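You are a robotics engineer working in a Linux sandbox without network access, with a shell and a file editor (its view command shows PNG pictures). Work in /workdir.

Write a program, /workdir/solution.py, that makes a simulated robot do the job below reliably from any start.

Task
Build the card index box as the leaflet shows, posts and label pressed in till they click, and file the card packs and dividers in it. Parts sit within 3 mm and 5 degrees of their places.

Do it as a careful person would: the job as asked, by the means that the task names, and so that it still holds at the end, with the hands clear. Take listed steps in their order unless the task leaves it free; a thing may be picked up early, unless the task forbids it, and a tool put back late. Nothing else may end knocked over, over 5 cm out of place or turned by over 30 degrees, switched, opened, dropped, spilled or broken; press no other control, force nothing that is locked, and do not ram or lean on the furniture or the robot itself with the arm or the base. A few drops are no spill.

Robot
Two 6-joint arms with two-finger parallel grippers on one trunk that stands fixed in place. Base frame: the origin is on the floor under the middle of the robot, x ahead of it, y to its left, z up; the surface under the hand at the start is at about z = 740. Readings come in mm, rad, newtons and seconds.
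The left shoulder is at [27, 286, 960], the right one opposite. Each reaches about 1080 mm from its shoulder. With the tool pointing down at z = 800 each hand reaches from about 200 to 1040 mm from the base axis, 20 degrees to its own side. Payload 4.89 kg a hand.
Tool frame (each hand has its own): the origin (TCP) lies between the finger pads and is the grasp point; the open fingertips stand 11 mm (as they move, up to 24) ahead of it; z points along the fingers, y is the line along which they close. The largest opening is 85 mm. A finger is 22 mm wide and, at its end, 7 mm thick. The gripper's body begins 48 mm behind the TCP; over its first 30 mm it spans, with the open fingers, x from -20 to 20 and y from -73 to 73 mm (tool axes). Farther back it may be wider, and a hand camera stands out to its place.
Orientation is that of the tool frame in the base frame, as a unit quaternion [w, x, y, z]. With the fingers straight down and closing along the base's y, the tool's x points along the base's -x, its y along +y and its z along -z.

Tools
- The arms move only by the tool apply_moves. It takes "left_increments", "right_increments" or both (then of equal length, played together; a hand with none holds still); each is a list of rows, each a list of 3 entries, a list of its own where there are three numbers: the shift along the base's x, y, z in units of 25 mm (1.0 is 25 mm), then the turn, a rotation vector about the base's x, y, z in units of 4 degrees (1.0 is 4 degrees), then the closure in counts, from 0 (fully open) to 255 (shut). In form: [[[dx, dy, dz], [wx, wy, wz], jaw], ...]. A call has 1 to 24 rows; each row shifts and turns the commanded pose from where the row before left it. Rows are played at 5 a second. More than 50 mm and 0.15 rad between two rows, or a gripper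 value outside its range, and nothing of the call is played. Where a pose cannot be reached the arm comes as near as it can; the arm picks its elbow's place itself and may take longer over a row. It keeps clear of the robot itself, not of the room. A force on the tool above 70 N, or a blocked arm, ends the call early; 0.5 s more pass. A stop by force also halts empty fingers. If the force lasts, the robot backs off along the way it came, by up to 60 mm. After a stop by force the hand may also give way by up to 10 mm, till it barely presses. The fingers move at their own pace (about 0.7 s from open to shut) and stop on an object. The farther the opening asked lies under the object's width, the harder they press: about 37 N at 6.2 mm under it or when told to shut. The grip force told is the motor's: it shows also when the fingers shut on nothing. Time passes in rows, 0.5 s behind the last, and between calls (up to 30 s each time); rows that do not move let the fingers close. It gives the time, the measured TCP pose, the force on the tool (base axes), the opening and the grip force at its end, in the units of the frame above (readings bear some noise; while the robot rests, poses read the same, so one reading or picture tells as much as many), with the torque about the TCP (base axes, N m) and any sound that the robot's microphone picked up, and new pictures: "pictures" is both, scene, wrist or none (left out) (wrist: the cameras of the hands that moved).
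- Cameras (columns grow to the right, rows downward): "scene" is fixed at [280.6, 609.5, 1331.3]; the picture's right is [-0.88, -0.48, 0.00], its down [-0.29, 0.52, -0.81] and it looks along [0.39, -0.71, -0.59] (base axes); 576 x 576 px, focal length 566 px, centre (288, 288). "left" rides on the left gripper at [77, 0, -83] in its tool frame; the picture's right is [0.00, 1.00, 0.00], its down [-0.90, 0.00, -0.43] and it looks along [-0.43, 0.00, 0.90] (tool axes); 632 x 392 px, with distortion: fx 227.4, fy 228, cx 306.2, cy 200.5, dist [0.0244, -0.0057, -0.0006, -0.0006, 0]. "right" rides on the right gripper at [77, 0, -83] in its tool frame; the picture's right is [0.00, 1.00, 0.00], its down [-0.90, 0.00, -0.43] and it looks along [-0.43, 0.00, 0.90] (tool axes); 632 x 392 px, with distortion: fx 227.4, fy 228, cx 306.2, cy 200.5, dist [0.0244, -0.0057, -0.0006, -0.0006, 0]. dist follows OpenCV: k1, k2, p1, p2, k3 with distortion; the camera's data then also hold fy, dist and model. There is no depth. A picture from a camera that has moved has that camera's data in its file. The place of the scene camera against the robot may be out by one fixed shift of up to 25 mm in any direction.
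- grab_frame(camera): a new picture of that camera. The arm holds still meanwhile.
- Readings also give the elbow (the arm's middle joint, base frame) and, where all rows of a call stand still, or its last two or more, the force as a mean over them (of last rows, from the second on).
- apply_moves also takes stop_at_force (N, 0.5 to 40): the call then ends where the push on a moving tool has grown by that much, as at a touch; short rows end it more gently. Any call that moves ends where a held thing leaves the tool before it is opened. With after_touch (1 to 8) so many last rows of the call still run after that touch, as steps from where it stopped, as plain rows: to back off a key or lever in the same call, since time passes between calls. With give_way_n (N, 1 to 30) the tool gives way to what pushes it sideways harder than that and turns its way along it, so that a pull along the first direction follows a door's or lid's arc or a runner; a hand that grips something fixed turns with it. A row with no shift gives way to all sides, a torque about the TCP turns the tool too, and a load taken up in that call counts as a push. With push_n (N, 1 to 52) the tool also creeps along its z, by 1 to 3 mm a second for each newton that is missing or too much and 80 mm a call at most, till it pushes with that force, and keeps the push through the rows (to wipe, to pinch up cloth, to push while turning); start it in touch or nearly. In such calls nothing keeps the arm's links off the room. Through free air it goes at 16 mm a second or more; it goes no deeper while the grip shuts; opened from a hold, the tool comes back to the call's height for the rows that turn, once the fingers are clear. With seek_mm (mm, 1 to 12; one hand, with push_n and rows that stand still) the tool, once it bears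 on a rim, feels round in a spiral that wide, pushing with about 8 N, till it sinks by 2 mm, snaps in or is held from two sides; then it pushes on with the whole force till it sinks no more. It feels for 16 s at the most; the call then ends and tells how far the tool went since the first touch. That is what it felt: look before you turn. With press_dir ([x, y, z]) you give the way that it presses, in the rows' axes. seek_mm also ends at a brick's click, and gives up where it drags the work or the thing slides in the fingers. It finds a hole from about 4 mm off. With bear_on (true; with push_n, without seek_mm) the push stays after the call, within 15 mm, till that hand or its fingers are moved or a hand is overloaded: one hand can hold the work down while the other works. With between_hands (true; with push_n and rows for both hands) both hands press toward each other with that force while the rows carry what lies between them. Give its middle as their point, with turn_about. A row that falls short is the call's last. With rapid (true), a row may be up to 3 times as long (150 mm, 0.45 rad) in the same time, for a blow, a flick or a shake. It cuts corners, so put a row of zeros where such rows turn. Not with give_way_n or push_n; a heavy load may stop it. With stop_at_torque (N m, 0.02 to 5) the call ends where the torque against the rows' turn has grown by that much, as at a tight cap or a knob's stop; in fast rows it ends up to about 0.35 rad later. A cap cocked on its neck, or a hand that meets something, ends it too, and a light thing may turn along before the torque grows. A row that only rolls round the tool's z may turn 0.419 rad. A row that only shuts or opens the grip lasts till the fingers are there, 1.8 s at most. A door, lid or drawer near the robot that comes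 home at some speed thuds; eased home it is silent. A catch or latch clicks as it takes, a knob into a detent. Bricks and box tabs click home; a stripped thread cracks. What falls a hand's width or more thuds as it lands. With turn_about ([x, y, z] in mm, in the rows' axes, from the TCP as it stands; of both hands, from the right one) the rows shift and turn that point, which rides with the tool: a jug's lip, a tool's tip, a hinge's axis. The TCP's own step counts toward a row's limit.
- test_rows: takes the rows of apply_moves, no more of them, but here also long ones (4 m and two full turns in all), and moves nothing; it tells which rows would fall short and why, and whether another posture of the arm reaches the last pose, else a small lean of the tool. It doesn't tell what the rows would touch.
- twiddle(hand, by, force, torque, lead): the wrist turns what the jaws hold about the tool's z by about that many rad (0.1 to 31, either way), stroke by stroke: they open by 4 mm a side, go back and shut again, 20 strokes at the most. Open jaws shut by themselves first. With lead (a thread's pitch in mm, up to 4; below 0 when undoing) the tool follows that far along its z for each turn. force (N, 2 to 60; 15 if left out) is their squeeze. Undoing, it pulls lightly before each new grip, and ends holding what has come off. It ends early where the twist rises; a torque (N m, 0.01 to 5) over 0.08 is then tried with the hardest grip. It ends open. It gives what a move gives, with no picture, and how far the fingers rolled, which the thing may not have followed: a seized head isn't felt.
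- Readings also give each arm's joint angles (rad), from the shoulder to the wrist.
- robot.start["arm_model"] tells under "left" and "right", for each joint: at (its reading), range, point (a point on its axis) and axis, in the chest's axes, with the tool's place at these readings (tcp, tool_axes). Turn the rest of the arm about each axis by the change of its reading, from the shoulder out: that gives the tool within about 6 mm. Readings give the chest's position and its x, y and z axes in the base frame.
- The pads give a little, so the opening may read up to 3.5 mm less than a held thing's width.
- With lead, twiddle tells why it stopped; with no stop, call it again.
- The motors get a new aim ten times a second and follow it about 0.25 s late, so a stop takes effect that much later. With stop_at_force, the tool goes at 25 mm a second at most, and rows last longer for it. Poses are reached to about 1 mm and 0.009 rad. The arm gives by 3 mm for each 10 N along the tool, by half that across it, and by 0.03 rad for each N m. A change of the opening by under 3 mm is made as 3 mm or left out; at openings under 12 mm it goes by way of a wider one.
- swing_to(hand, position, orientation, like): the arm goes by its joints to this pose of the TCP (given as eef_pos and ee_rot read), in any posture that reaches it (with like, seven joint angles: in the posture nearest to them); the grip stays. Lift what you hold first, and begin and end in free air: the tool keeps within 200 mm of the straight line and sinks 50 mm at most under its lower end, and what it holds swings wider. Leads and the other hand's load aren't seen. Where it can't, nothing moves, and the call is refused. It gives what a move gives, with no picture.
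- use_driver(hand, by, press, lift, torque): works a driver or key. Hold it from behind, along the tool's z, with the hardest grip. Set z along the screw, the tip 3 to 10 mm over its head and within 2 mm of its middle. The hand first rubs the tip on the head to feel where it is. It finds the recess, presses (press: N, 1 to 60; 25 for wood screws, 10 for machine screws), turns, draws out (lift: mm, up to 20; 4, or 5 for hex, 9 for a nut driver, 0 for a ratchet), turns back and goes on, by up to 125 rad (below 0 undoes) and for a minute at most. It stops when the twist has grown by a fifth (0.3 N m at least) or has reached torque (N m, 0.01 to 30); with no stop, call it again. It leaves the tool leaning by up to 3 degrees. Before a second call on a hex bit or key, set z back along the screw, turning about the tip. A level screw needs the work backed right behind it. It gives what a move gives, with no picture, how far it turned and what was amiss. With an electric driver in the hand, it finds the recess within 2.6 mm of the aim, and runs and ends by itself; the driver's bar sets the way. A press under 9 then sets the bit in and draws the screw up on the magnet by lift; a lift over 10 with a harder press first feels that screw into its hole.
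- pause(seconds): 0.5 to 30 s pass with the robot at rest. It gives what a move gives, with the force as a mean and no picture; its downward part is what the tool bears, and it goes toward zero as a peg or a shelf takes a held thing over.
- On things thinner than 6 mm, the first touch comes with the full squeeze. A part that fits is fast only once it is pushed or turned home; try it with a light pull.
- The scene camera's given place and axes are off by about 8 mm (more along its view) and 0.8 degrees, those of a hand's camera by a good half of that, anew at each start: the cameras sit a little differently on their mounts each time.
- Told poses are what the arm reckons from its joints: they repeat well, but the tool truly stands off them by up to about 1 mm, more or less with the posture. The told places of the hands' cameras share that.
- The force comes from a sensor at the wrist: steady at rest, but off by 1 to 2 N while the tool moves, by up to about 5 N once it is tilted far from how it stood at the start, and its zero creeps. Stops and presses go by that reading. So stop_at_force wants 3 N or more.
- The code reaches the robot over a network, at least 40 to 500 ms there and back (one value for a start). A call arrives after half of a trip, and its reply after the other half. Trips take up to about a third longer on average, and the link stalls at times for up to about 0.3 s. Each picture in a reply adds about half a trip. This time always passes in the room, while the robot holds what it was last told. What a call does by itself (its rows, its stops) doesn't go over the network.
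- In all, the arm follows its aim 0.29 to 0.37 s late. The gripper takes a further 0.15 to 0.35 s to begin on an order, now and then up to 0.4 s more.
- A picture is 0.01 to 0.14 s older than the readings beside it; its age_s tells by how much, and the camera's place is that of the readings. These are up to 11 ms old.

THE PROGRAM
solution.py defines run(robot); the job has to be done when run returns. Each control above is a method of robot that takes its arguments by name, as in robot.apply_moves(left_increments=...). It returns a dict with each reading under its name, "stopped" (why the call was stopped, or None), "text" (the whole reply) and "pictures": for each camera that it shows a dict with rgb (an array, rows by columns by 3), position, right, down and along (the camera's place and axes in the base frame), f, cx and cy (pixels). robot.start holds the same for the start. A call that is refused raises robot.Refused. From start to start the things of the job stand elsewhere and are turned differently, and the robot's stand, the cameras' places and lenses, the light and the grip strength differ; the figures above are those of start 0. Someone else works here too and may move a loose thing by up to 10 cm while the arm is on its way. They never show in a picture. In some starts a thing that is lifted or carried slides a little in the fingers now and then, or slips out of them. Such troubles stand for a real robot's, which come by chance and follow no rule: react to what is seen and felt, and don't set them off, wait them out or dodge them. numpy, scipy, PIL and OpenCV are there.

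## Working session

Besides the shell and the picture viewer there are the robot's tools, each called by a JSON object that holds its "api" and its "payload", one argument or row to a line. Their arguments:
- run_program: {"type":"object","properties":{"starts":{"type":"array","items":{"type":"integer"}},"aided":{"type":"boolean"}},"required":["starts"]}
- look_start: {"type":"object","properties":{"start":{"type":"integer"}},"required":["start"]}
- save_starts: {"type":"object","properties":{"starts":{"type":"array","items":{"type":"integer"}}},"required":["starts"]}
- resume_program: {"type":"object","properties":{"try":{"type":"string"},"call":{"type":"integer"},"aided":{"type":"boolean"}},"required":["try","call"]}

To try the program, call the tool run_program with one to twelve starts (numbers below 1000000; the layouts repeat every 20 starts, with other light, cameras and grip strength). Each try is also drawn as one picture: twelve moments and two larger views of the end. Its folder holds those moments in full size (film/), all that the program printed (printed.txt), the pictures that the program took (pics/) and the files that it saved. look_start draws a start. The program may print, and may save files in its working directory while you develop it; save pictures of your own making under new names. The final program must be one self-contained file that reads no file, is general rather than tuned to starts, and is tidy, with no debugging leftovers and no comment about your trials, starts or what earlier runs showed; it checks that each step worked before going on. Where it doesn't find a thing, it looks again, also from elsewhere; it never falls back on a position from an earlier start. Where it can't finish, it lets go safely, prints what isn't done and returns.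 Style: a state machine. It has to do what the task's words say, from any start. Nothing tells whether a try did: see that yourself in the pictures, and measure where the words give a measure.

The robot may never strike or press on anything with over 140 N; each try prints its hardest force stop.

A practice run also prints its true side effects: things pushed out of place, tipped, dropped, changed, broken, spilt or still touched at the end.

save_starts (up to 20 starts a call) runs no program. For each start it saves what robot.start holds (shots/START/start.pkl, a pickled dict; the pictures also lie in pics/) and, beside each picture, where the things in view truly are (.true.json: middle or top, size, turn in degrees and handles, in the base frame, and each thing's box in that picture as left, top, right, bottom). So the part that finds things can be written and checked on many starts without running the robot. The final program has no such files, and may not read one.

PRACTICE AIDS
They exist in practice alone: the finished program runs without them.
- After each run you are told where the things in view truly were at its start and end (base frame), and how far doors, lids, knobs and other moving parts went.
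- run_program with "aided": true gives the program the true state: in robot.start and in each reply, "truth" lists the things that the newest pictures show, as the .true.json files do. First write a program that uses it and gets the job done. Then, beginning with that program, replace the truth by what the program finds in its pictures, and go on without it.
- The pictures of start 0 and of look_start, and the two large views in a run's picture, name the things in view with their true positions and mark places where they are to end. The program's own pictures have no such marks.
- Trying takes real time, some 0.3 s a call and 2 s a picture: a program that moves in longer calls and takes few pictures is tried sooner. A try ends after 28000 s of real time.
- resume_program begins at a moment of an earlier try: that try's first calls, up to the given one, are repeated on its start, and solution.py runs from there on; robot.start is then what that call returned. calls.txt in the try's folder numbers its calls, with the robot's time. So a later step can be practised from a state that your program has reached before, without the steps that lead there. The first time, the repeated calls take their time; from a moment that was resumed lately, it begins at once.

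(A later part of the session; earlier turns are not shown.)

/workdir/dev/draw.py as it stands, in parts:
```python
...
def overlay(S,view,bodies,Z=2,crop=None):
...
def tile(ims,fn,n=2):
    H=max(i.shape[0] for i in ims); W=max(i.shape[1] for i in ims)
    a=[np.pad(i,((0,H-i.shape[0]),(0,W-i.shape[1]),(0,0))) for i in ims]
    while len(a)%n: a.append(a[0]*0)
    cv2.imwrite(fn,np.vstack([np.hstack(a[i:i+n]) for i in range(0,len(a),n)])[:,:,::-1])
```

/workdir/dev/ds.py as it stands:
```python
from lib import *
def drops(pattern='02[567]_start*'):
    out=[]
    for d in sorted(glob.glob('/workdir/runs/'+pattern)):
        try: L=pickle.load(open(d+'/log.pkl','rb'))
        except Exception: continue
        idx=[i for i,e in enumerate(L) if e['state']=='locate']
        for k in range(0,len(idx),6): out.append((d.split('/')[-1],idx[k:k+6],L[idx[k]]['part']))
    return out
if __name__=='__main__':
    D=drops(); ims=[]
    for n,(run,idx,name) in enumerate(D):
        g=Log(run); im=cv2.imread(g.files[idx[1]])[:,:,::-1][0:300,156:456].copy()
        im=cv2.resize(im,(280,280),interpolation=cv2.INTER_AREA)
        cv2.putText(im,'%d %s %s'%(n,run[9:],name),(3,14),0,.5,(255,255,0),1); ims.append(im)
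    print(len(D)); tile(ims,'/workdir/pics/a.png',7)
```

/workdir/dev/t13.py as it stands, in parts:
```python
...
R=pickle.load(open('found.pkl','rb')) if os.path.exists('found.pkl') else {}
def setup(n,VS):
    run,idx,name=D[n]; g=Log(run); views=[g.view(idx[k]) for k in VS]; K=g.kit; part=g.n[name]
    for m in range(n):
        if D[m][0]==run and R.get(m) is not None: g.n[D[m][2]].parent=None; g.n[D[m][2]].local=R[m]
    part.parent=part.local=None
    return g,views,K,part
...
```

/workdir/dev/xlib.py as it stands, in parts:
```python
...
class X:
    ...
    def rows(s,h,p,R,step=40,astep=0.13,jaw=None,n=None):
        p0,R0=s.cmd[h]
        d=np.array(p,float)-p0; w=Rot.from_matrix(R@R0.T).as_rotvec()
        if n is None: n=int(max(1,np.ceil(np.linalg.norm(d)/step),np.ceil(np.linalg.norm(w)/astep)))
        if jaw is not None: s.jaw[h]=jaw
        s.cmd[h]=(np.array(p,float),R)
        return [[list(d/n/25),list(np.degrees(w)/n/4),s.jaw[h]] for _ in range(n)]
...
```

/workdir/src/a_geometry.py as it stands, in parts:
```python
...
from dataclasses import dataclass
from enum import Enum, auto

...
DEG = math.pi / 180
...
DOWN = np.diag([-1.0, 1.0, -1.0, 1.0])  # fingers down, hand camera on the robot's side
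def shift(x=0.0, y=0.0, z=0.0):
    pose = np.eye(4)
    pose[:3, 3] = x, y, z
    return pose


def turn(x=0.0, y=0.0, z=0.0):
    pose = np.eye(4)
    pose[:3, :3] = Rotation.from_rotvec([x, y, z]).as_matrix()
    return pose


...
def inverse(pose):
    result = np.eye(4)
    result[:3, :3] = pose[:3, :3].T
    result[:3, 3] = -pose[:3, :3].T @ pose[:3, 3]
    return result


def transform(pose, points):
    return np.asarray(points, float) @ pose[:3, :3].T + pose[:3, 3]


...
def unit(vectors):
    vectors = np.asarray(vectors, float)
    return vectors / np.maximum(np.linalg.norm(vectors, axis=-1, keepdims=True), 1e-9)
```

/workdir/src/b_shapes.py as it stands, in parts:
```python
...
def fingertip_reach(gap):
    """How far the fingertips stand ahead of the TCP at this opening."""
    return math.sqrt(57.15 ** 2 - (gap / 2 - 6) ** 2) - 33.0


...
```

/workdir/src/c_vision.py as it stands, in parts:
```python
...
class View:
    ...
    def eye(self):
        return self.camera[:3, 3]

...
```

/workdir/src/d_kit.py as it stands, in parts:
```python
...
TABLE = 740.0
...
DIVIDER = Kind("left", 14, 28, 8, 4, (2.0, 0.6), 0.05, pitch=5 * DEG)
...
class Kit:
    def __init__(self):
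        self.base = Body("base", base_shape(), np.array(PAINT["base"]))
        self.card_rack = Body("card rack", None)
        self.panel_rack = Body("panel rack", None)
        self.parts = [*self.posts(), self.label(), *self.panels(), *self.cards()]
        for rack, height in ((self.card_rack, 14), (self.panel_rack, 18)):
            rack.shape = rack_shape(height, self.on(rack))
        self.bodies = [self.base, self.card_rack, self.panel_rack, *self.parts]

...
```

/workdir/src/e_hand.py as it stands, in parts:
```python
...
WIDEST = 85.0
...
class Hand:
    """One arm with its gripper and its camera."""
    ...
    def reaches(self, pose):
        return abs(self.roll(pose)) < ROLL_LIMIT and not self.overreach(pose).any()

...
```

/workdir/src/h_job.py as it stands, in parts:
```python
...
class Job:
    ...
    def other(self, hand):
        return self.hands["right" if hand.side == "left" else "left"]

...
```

```bash
cd /workdir; git status >/dev/null 2>&1 || echo nogit; rm -rf src_027; cp -r src src_027; mv src/h_job.py src/i_job.py
cat > src/h_planning.py <<'E'
# --------------------------------------------------------------------------
# Planning how to take a fallen part, and how to pass it to the other hand
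# --------------------------------------------------------------------------

STEEPEST = 50 * DEG  # tilt of a tool that reaches for a fallen part
LEAFLET_BEHIND, LEAFLET_LEAN = 172.0, 25 * DEG  # it stands this far behind the middle of the racks
MEETING = (470.0, 0.0, 900.0)  # over bare table, where the hands pass a part on


@dataclass
class Grip:
    """A way to hold a part."""
    tool: np.ndarray  # in the part's frame
    width: float
    opening: float
    depth: float  # how far the fingertips reach past the part's near side
    cost: float = 0.0
    fit_for_use: bool = False  # the part can be put in as it is held


def hand_boxes(width, opening):
    """The room that a hand needs to come along its z with this opening, and to shut on this width."""
    tip, half = fingertip_reach(width), opening / 2
    boxes = [((-22, -half / 2 - 54, -110), (22, half / 2 + 54, tip - 62)),
             ((-48, -48, -300), (48, 48, -85)), ((40, -28, -300), (105, 28, -65))]
    for side in (-1, 1):
        for x, out, back, front in ((12, 8, 15, 0), (12, 15, 40, 15), (20, 33, 62, 36)):
            low, high = sorted((side * (width / 2 + 0.5), side * (half + out)))
            boxes.append(((-x, low, tip - back), (x, high, tip - front)))
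    return np.array(boxes, float)


def clearance(tools, boxes, obstacles):
    """For each tool pose, how far its boxes stay from the obstacles, which are (pose, box)."""
    centres, halves = boxes.mean(1), (boxes[:, 1] - boxes[:, 0]) / 2
    result = np.full(len(tools), np.inf)
    for pose, (low, high) in obstacles:
        axes = pose[:3, :3].T @ tools[:, :3, :3]
        middle = np.einsum("nij,ni->nj", tools[:, :3, :3], transform(pose, (low + high) / 2) - tools[:, :3, 3])
        crossed = np.cross(np.eye(3)[:, None], axes[:, None]).reshape(-1, 9, 3) + 1e-6
        lines = unit(np.concatenate([np.broadcast_to(np.eye(3), axes.shape), axes, crossed], 1))
        apart = np.abs(lines @ (middle[:, None] - centres).transpose(0, 2, 1)) - np.abs(lines) @ halves.T
        apart -= (np.abs(lines @ axes.transpose(0, 2, 1)) @ (high - low) / 2)[..., None]
        result = np.minimum(result, apart.max(1).min(1))
    return result


def floors(kit):
    """The table and what parts stand in, a little lower than they are: fingertips may touch them."""
    table = np.eye(4), np.array([(0, -FAR, 0), (2 * FAR, FAR, TABLE - 1.5)])
    return [table] + [(shift(z=-1.5) @ holder.pose, holder.shape.boxes[0]) for holder in kit.holders]


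def things(kit, part):
    """The leaflet and the other parts."""
    behind = np.mean([rack.pose[0, 3] for rack in kit.holders[1:]]) + LEAFLET_BEHIND
    leaflet = shift(behind, 0, TABLE) @ turn(y=LEAFLET_LEAN), np.array([(0, -300, 0), (50, 300, 310)])
    return [leaflet] + [(other.pose, box) for other in kit.parts if other.known and other is not part
                        for box in other.shape.boxes]


def grips_across(part, axis, opening):
    """Ways to hold a part with the fingers closing along one of its axes."""
    size, closing = part.shape.core, np.eye(3)[axis]
    for way in (sign * np.eye(3)[other] for other in range(3) if other != axis for sign in (-1, 1)):
        aside = np.cross(closing, way)
        span, extent = abs(size @ aside) / 2, abs(size @ way)
        offsets = np.linspace(-1, 1, 2 * int(span / 7) + 1) * max(span - 7, 0)
        for offset, depth, tilt, roll in product(offsets, (1, 4, 9, 15), (0, 20, -20, 40, -40), (0, math.pi)):
            tool = shift(*part.shape.middle + aside * offset + way * (depth - extent / 2))
            tool[:3, :3] = np.c_[aside, closing, way]
            tool = tool @ turn(y=tilt * DEG) @ turn(z=roll) @ shift(z=-fingertip_reach(size[axis]))
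            pinch = min(depth, extent) * min(span, 11)
            cost = 1.0 + 2 / math.sqrt(pinch) + abs(offset) / 150 + (tilt / 80) ** 2 + 0.5 * (depth > extent + 3)
            yield Grip(tool, size[axis], opening, depth, cost + 1.0 * (part.kind is DIVIDER and axis != 1))


def ways_to_hold(part):
    """Lists of grips, each with one width and opening."""
    for axis, play in product(np.flatnonzero(part.shape.core < WIDEST - 4), (12, 6)):
        width = part.shape.core[axis]
        grips = list(grips_across(part, axis, min(width + play, WIDEST)))
        if axis == 1:
            grips += [Grip(tool, width, width + play, part.kind.depth, fit_for_use=True) for tool in part.grips()]
        yield grips


def meeting(giver, taker, part, grip):
    """Where the giver shows a part to the taker: the giver's pose, and the taker's in the part's frame.

    If the giver's grip is fit for use, the taker only looks at the part's face."""
    width, middle = part.shape.size[1], shift(*part.shape.middle)
    takers = part.grips()
    if grip.fit_for_use:
        takers = [middle @ turn(x=angle) @ turn(z=roll) @ DOWN for angle in (90 * DEG, -90 * DEG) for roll in (0, math.pi)]
    else:
        held = [(grip.tool, box) for box in hand_boxes(grip.width, grip.opening)]
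        gaps = clearance(np.array(takers), hand_boxes(width, width + 14), held)
        takers = [tool for tool, gap in zip(takers, gaps) if gap > 3 and -0.8 < tool[:3, 2] @ grip.tool[:3, 2] < 0.4]
    options = []
    for tool, yaw in product(takers, np.arange(-45, 46, 15) * DEG):
        up, across = unit(-tool[:3, 2] - grip.tool[:3, 2]), unit(tool[:3, 2] - grip.tool[:3, 2]) * giver.sign
        pose = shift(*MEETING) @ turn(z=yaw)
        pose[:3, :3] = pose[:3, :3] @ [np.cross(across, up), across, up]
        pose = pose @ inverse(middle)
        if giver.reaches(pose @ grip.tool) and taker.reaches(pose @ tool):
            strain = max(abs(giver.roll(pose @ grip.tool)), abs(taker.roll(pose @ tool)), 135 * DEG)
            options.append((strain + 0.3 * abs(yaw), pose @ grip.tool, tool))
    return min(options, key=lambda option: option[0])[1:] if options else None


def plan_grip(hand, taker, part, failed):
    """The best grip at a part as it lies, not much like those that have failed; None if there is none."""
    ranked = []
    for grips in ways_to_hold(part):
        grips = [grip for grip in grips if (part.pose @ grip.tool)[2, 2] < -math.cos(STEEPEST)]
        if not grips:
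            continue
        tools, boxes = part.pose @ np.array([grip.tool for grip in grips]), hand_boxes(grips[0].width, grips[0].opening)
        own = clearance(tools, boxes, [(part.pose, box) for box in part.shape.boxes])
        below, beside = clearance(tools, boxes, floors(hand.kit)), clearance(tools, boxes, things(hand.kit, part))
        costs = 1.5 * (1 + tools[:, 2, 2]) + np.maximum(3 - below, 0) / 10 + np.maximum(1 - beside / 6, 0) ** 2
        costs += 3 / (grips[0].opening - grips[0].width)
        for tool in failed:
            costs += (np.linalg.norm(tools[:, :3, 3] - tool[:3, 3], axis=1) < 12) * (tools[:, :3, 2] @ tool[:3, 2] > 0.96)
        ranked += [(grip.cost + cost, grip) for grip, cost, gap in zip(grips, costs, np.min([own, below, beside], 0)) if gap > 0]
    for _, grip in sorted(ranked, key=lambda entry: entry[0]):
        if hand.reaches(part.pose @ grip.tool) and meeting(hand, taker, part, grip):
            return grip
    return None


E
sed -i 's/^from enum import Enum, auto/from enum import Enum, auto\nfrom itertools import product/' src/a_geometry.py
python3 - <<'E'
p='/workdir/src/d_kit.py'; s=open(p).read()
s=s.replace("""        self.bodies = [self.base, self.card_rack, self.panel_rack, *self.parts]""","""        self.holders = [self.base, self.card_rack, self.panel_rack]
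        self.bodies = [*self.holders, *self.parts]""")
open(p,'w').write(s)
E
cat > dev/t19.py <<'E'
import sys; sys.argv=[sys.argv[0],'0']+sys.argv[1:]
from t13 import *
def hands(K):
    H={}
    for s in ('left','right'):
        h=Hand.__new__(Hand); h.side=s; h.sign=1 if s=='left' else -1; h.kit=K; H[s]=h
    return H
for n in sel:
    if R.get(n) is None: continue
    g,views,K,part=setup(n,[0]); part.local=R[n]
    if not K.panel_rack.known: K.panel_rack.local=shift(y=470)@K.card_rack.pose
    if not K.card_rack.known: K.card_rack.local=shift(y=-470)@K.panel_rack.pose
    H=hands(K); a=H[part.kind.side]; b=H['left' if a.side=='right' else 'right']
    c=transform(part.pose,part.shape.middle); ax=np.abs(part.pose[2,:3]).argmax()
    print(n,part.name,np.round(c),'up','xyz'[ax],'%.0f'%(math.acos(min(1,abs(part.pose[2,ax])))/DEG),end=' -> ')
    for h,o in ((a,b),(b,a)):
        t0=time.time(); G=plan_grip(h,o,part,[])
        if G is None: print('NONE',end=' | '); continue
        T=part.pose@G.tool; B=hand_boxes(G.width,G.opening); m=meeting(h,o,part,G)
        print(h.side,'USE' if G.fit_for_use else 'w%d'%G.width,'o%d d%d'%(G.opening,G.depth),'tip',np.round(transform(G.tool,[0,0,fingertip_reach(G.width)])),'tilt %.0f'%(math.acos(-T[2,2])/DEG),
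              'clr %.1f %.1f'%(clearance(T[None],B,floors(K))[0],clearance(T[None],B,things(K,part))[0]),'rolls %.0f %.0f %.0f'%(h.roll(T)/DEG,h.roll(m[0])/DEG,o.roll(m[0]@inverse(G.tool)@m[1])/DEG),'%.1fs'%(time.time()-t0),end='')
        break
    print()
E
cd dev; python3 t19.py
```

```text
nogit
0 post 2 [ 605. -100.  766.] up y 0 -> right w16 o28 d15 tip [ 0.  7. 27.] tilt 0 clr 4.8 25.1 rolls 105 108 -17 0.3s
1 post 4 [525. -80. 748.] up x 0 -> right w16 o28 d15 tip [ 7.  0. 27.] tilt 0 clr 3.0 17.0 rolls -99 -72 -107 0.4s
2 label holder [569.  75. 759.] up y 7 -> right w50 o62 d1 tip [0. 2. 7.] tilt 33 clr 0.1 3.1 rolls -83 102 -13 0.3s
3 post 2 [ 565. -244.  773.] up y 40 -> NONE | NONE | 
4 post 4 [ 554. -381.  747.] up y 11 -> right w16 o28 d9 tip [ 0.  1. 27.] tilt 11 clr 2.9 22.0 rolls -15 107 -17 0.3s
5 label holder [ 525. -177.  748.] up y 36 -> right w50 o62 d4 tip [ 0. -2.  7.] tilt 4 clr 0.7 13.6 rolls 107 -77 -13 0.3s
6 post 2 [834. -35. 756.] up x 17 -> right w16 o28 d15 tip [ 7.  0. 27.] tilt 6 clr 6.9 46.0 rolls 15 -75 -104 0.3s
7 post 4 [668. -80. 783.] up z 0 -> right USE o28 d22 tip [ 0.  0. 46.] tilt 0 clr 41.1 53.8 rolls -164 17 -21 0.3s
8 label holder [644. -47. 771.] up z 2 -> right USE o17 d14 tip [ 0.  0. 20.] tilt 2 clr 19.3 6.9 rolls -69 18 -21 0.3s
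9 post 4 [ 569. -264.  785.] up z 37 -> right w16 o28 d4 tip [ 0.  4. 20.] tilt 34 clr 15.1 24.0 rolls -13 -71 -20 0.3s
10 label holder [ 584. -207.  750.] up y 32 -> right w50 o62 d4 tip [ 0.  2. 27.] tilt 12 clr 7.1 2.7 rolls -72 -68 -20 0.3s
11 post 2 [ 674. -197.  747.] up x 0 -> right w16 o28 d4 tip [-4.  0. 27.] tilt 20 clr 4.2 3.5 rolls 163 -76 -104 0.3s
12 post 4 [ 545. -176.  748.] up x 0 -> right w16 o28 d9 tip [ 1.  0. 27.] tilt 0 clr 8.1 54.2 rolls -4 107 73 0.3s
13 label holder [647. -63. 780.] up z 0 -> right USE o17 d14 tip [ 0.  0. 20.] tilt 0 clr 29.1 56.6 rolls 135 18 -21 0.3s
14 front panel [698.  -7. 784.] up z 0 -> left USE o15 d17 tip [ 0.  0. 41.] tilt 0 clr 41.4 13.9 rolls -117 -17 21 0.5s
15 left panel [638. -87. 786.] up z 0 -> left USE o15 d17 tip [ 0.  0. 41.] tilt 0 clr 43.6 26.1 rolls 145 -17 21 0.4s
16 right panel [630.  63. 785.] up z 0 -> left USE o15 d17 tip [ 0.  0. 41.] tilt 0 clr 42.8 33.1 rolls 156 -17 21 0.4s
17 post 1 [ 609. -144.  788.] up z 0 -> right USE o28 d22 tip [ 0.  0. 46.] tilt 0 clr 47.5 9.8 rolls 117 17 -21 0.3s
18 front panel [612. 207. 760.] up y 0 -> left w58 o70 d4 tip [57. -2. 29.] tilt 20 clr 2.9 11.6 rolls 82 -15 -3 0.5s
19 left panel [668.  29. 773.] up y 14 -> left w58 o70 d1 tip [44.  0. 29.] tilt 14 clr 3.7 3.9 rolls -110 125 -24 0.5s
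20 right panel [674. 230. 762.] up y 3 -> left w58 o64 d1 tip [50. -0. 29.] tilt 21 clr 0.9 3.0 rolls -110 -18 37 0.4s
21 front panel [602. 162. 786.] up z 11 -> left USE o15 d17 tip [ 0.  0. 41.] tilt 11 clr 42.2 25.0 rolls 76 -17 21 0.5s
22 left panel [549. 226. 759.] up y 0 -> left w58 o70 d1 tip [44. -0. 29.] tilt 0 clr 3.4 28.0 rolls -102 136 -5 0.4s
23 right panel [636. -34. 758.] up y 1 -> NONE | NONE | 
24 green divider [709. 149. 754.] up y 15 -> NONE | NONE | 
25 blue pack [ 656. -203.  765.] up y 0 -> right w76 o85 d15 tip [44.  4. 38.] tilt 0 clr 7.8 44.3 rolls -94 18 -15 0.6s
26 pink pack [656. -15. 818.] up z 40 -> right USE o34 d10 tip [42.  0. 66.] tilt 40 clr 90.4 9.9 rolls 10 13 -21 0.5s
27 red divider [652. 210. 761.] up y 2 -> left w80 o85 d4 tip [ 0. -3. 40.] tilt 2 clr 1.4 18.6 rolls -111 139 -9 0.5s
28 green divider [721. 206. 791.] up z 33 -> left USE o14 d14 tip [42.  0. 84.] tilt 33 clr 63.8 16.0 rolls 81 -12 21 0.5s
29 blue pack [624.   1. 823.] up z 34 -> right USE o34 d10 tip [ 0.  0. 66.] tilt 34 clr 81.3 19.2 rolls -113 15 -21 0.5s
30 blue divider [612.  19. 787.] up z 6 -> NONE | NONE | 
32 red divider [489.  93. 748.] up y 13 -> NONE | NONE | 
33 green divider [698.  72. 751.] up y 9 -> left w80 o85 d4 tip [ 0.  3. 40.] tilt 9 clr 5.4 11.5 rolls 44 139 -9 0.5s
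34 blue pack [ 659. -238.  791.] up z 0 -> right USE o34 d10 tip [ 0.  0. 66.] tilt 0 clr 67.0 15.0 rolls -97 15 -21 0.5s
35 pink pack [ 727. -134.  759.] up y 7 -> right w76 o85 d9 tip [-38.  -2.  38.] tilt 7 clr 15.2 5.9 rolls 92 21 -13 0.5s
36 red divider [576. -77. 793.] up z 7 -> left USE o14 d14 tip [-42.   0.  84.] tilt 7 clr 82.0 10.8 rolls -62 -14 21 0.5s
37 green divider [796. 200. 759.] up y 1 -> NONE | NONE | 
38 blue pack [ 695. -146.  765.] up y 0 -> right w76 o85 d9 tip [-44.  -2.  38.] tilt 0 clr 14.7 7.2 rolls -159 21 -15 0.5s
39 pink pack [ 801. -214.  765.] up y 4 -> NONE | NONE | 
40 red divider [643. 124. 757.] up y 25 -> NONE | NONE | 
```

```bash
cd /workdir/dev; cat > t20.py <<'E'
import sys; sys.argv=[sys.argv[0],'0']+sys.argv[1:]
from t13 import *
def hands(K):
    H={}
    for s in ('left','right'):
        h=Hand.__new__(Hand); h.side=s; h.sign=1 if s=='left' else -1; h.kit=K; H[s]=h
    return H
ims=[]
for n in sel:
    g,views,K,part=setup(n,[0]); part.local=R[n]
    im=overlay(S,views[0],[part],2,(156,0,456,300)); ims.append(im)
    if not K.panel_rack.known: K.panel_rack.local=shift(y=470)@K.card_rack.pose
    H=hands(K); a=H[part.kind.side]; b=H['left' if a.side=='right' else 'right']
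    print(n,part.name); rows=[]
    for grips in ways_to_hold(part):
        grips=[q for q in grips if (part.pose@q.tool)[2,2]<-math.cos(STEEPEST)]
        if not grips: continue
        T=part.pose@np.array([q.tool for q in grips]); B=hand_boxes(grips[0].width,grips[0].opening)
        own=clearance(T,B,[(part.pose,x) for x in part.shape.boxes]); fl=clearance(T,B,floors(K))
        names=['leaflet']+[o.name for o in K.parts if o.known and o is not part for _ in o.shape.boxes]
        th=np.array([clearance(T,B,[o]) for o in things(K,part)])
        for i,q in enumerate(grips):
            if own[i]>0: rows.append((min(fl[i],th[:,i].min()),fl[i],th[:,i].min(),names[th[:,i].argmin()],q))
    rows.sort(key=lambda r:-r[0]); k=0
    for r in rows:
        q=r[4]; re=a.reaches(part.pose@q.tool); m=meeting(a,b,part,q) is not None
        if k<2 or m: print('   fl %.1f th %.1f %s'%r[1:4],'w%d o%d d%d'%(q.width,q.opening,q.depth),np.round(transform(q.tool,[0,0,fingertip_reach(q.width)])),q.tool[:3,2],'reach',re,'meet',m)
        k+=1
        if m and k>2: break
tile(ims,'/workdir/pics/a.png',4)
E
python3 t20.py 3,23,24,30,32,37,39,40
```

```text
3 post 2
   fl 32.7 th 4.8 green pack w16 o22 d1 [ 0.  7. 48.] [ 0.   -0.77 -0.64] reach False meet False
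   fl 32.5 th 4.8 green pack w16 o28 d1 [ 0.  7. 48.] [ 0.   -0.77 -0.64] reach False meet False
   fl 3.6 th -0.3 post 3 w16 o28 d1 [ 0.  7. 14.] [ 0. -1.  0.] reach False meet True
23 right panel
   fl 3.1 th 6.8 post 2 w58 o64 d1 [-25.   0.  29.] [ 0. -1.  0.] reach True meet False
   fl 3.1 th 6.8 post 2 w58 o64 d1 [-25.   0.  29.] [ 0. -1.  0.] reach True meet False
   fl -5.1 th -9.9 post 4 w58 o64 d9 [44. -8. 29.] [ 0. -1.  0.] reach True meet True
24 green divider
   fl -2.4 th 0.1 back panel w80 o85 d1 [-57.   0.  40.] [0.64 0.77 0.  ] reach False meet True
   fl -2.4 th 0.1 back panel w80 o85 d1 [-57.   0.  40.] [0.64 0.77 0.  ] reach False meet True
   fl -2.7 th -3.0 back panel w80 o85 d1 [-50.   0.  40.] [0.64 0.77 0.  ] reach False meet True
30 blue divider
   fl 62.1 th 2.7 blue pack w2 o14 d1 [-56.   0.  79.] [ 0.64  0.   -0.77] reach True meet False
   fl 62.4 th 2.7 blue pack w2 o8 d1 [-56.   0.  79.] [ 0.64  0.   -0.77] reach True meet False
   fl 75.0 th -15.2 blue pack w2 o8 d14 [ 0.  0. 84.] [ 0.  0. -1.] reach True meet True
32 red divider
   fl -1.8 th 1.4 post 1 w80 o85 d1 [56.  0. 40.] [ 0. -1.  0.] reach True meet True
   fl -1.8 th 1.4 post 1 w80 o85 d1 [56.  0. 40.] [ 0. -1.  0.] reach True meet True
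   fl -1.8 th 1.4 post 1 w80 o85 d1 [56.  0. 40.] [ 0. -1.  0.] reach True meet True
37 green divider
   fl -4.1 th -13.0 blue divider w80 o85 d1 [ 6.  0. 40.] [-0.64  0.77  0.  ] reach True meet False
   fl -4.1 th -13.0 blue divider w80 o85 d1 [ 6.  0. 40.] [-0.64  0.77  0.  ] reach True meet False
   fl -0.5 th -21.2 blue divider w80 o85 d1 [ 0.  0. 40.] [-0.34  0.94  0.  ] reach True meet True
39 pink pack
   fl 24.7 th -15.7 leaflet w76 o82 d1 [56. 10. 38.] [ 0. -1.  0.] reach True meet False
   fl 24.7 th -15.7 leaflet w76 o82 d1 [56. 10. 38.] [ 0. -1.  0.] reach True meet False
   fl 24.7 th -16.9 leaflet w76 o82 d1 [-6. 10. 38.] [ 0. -1.  0.] reach True meet True
40 red divider
   fl -3.0 th 5.1 post 4 w80 o85 d1 [56.  0. 40.] [0. 1. 0.] reach True meet True
   fl -3.0 th 5.1 post 4 w80 o85 d1 [56.  0. 40.] [0. 1. 0.] reach True meet True
   fl -3.0 th 5.1 post 4 w80 o85 d1 [56.  0. 40.] [0. 1. 0.] reach True meet True
```

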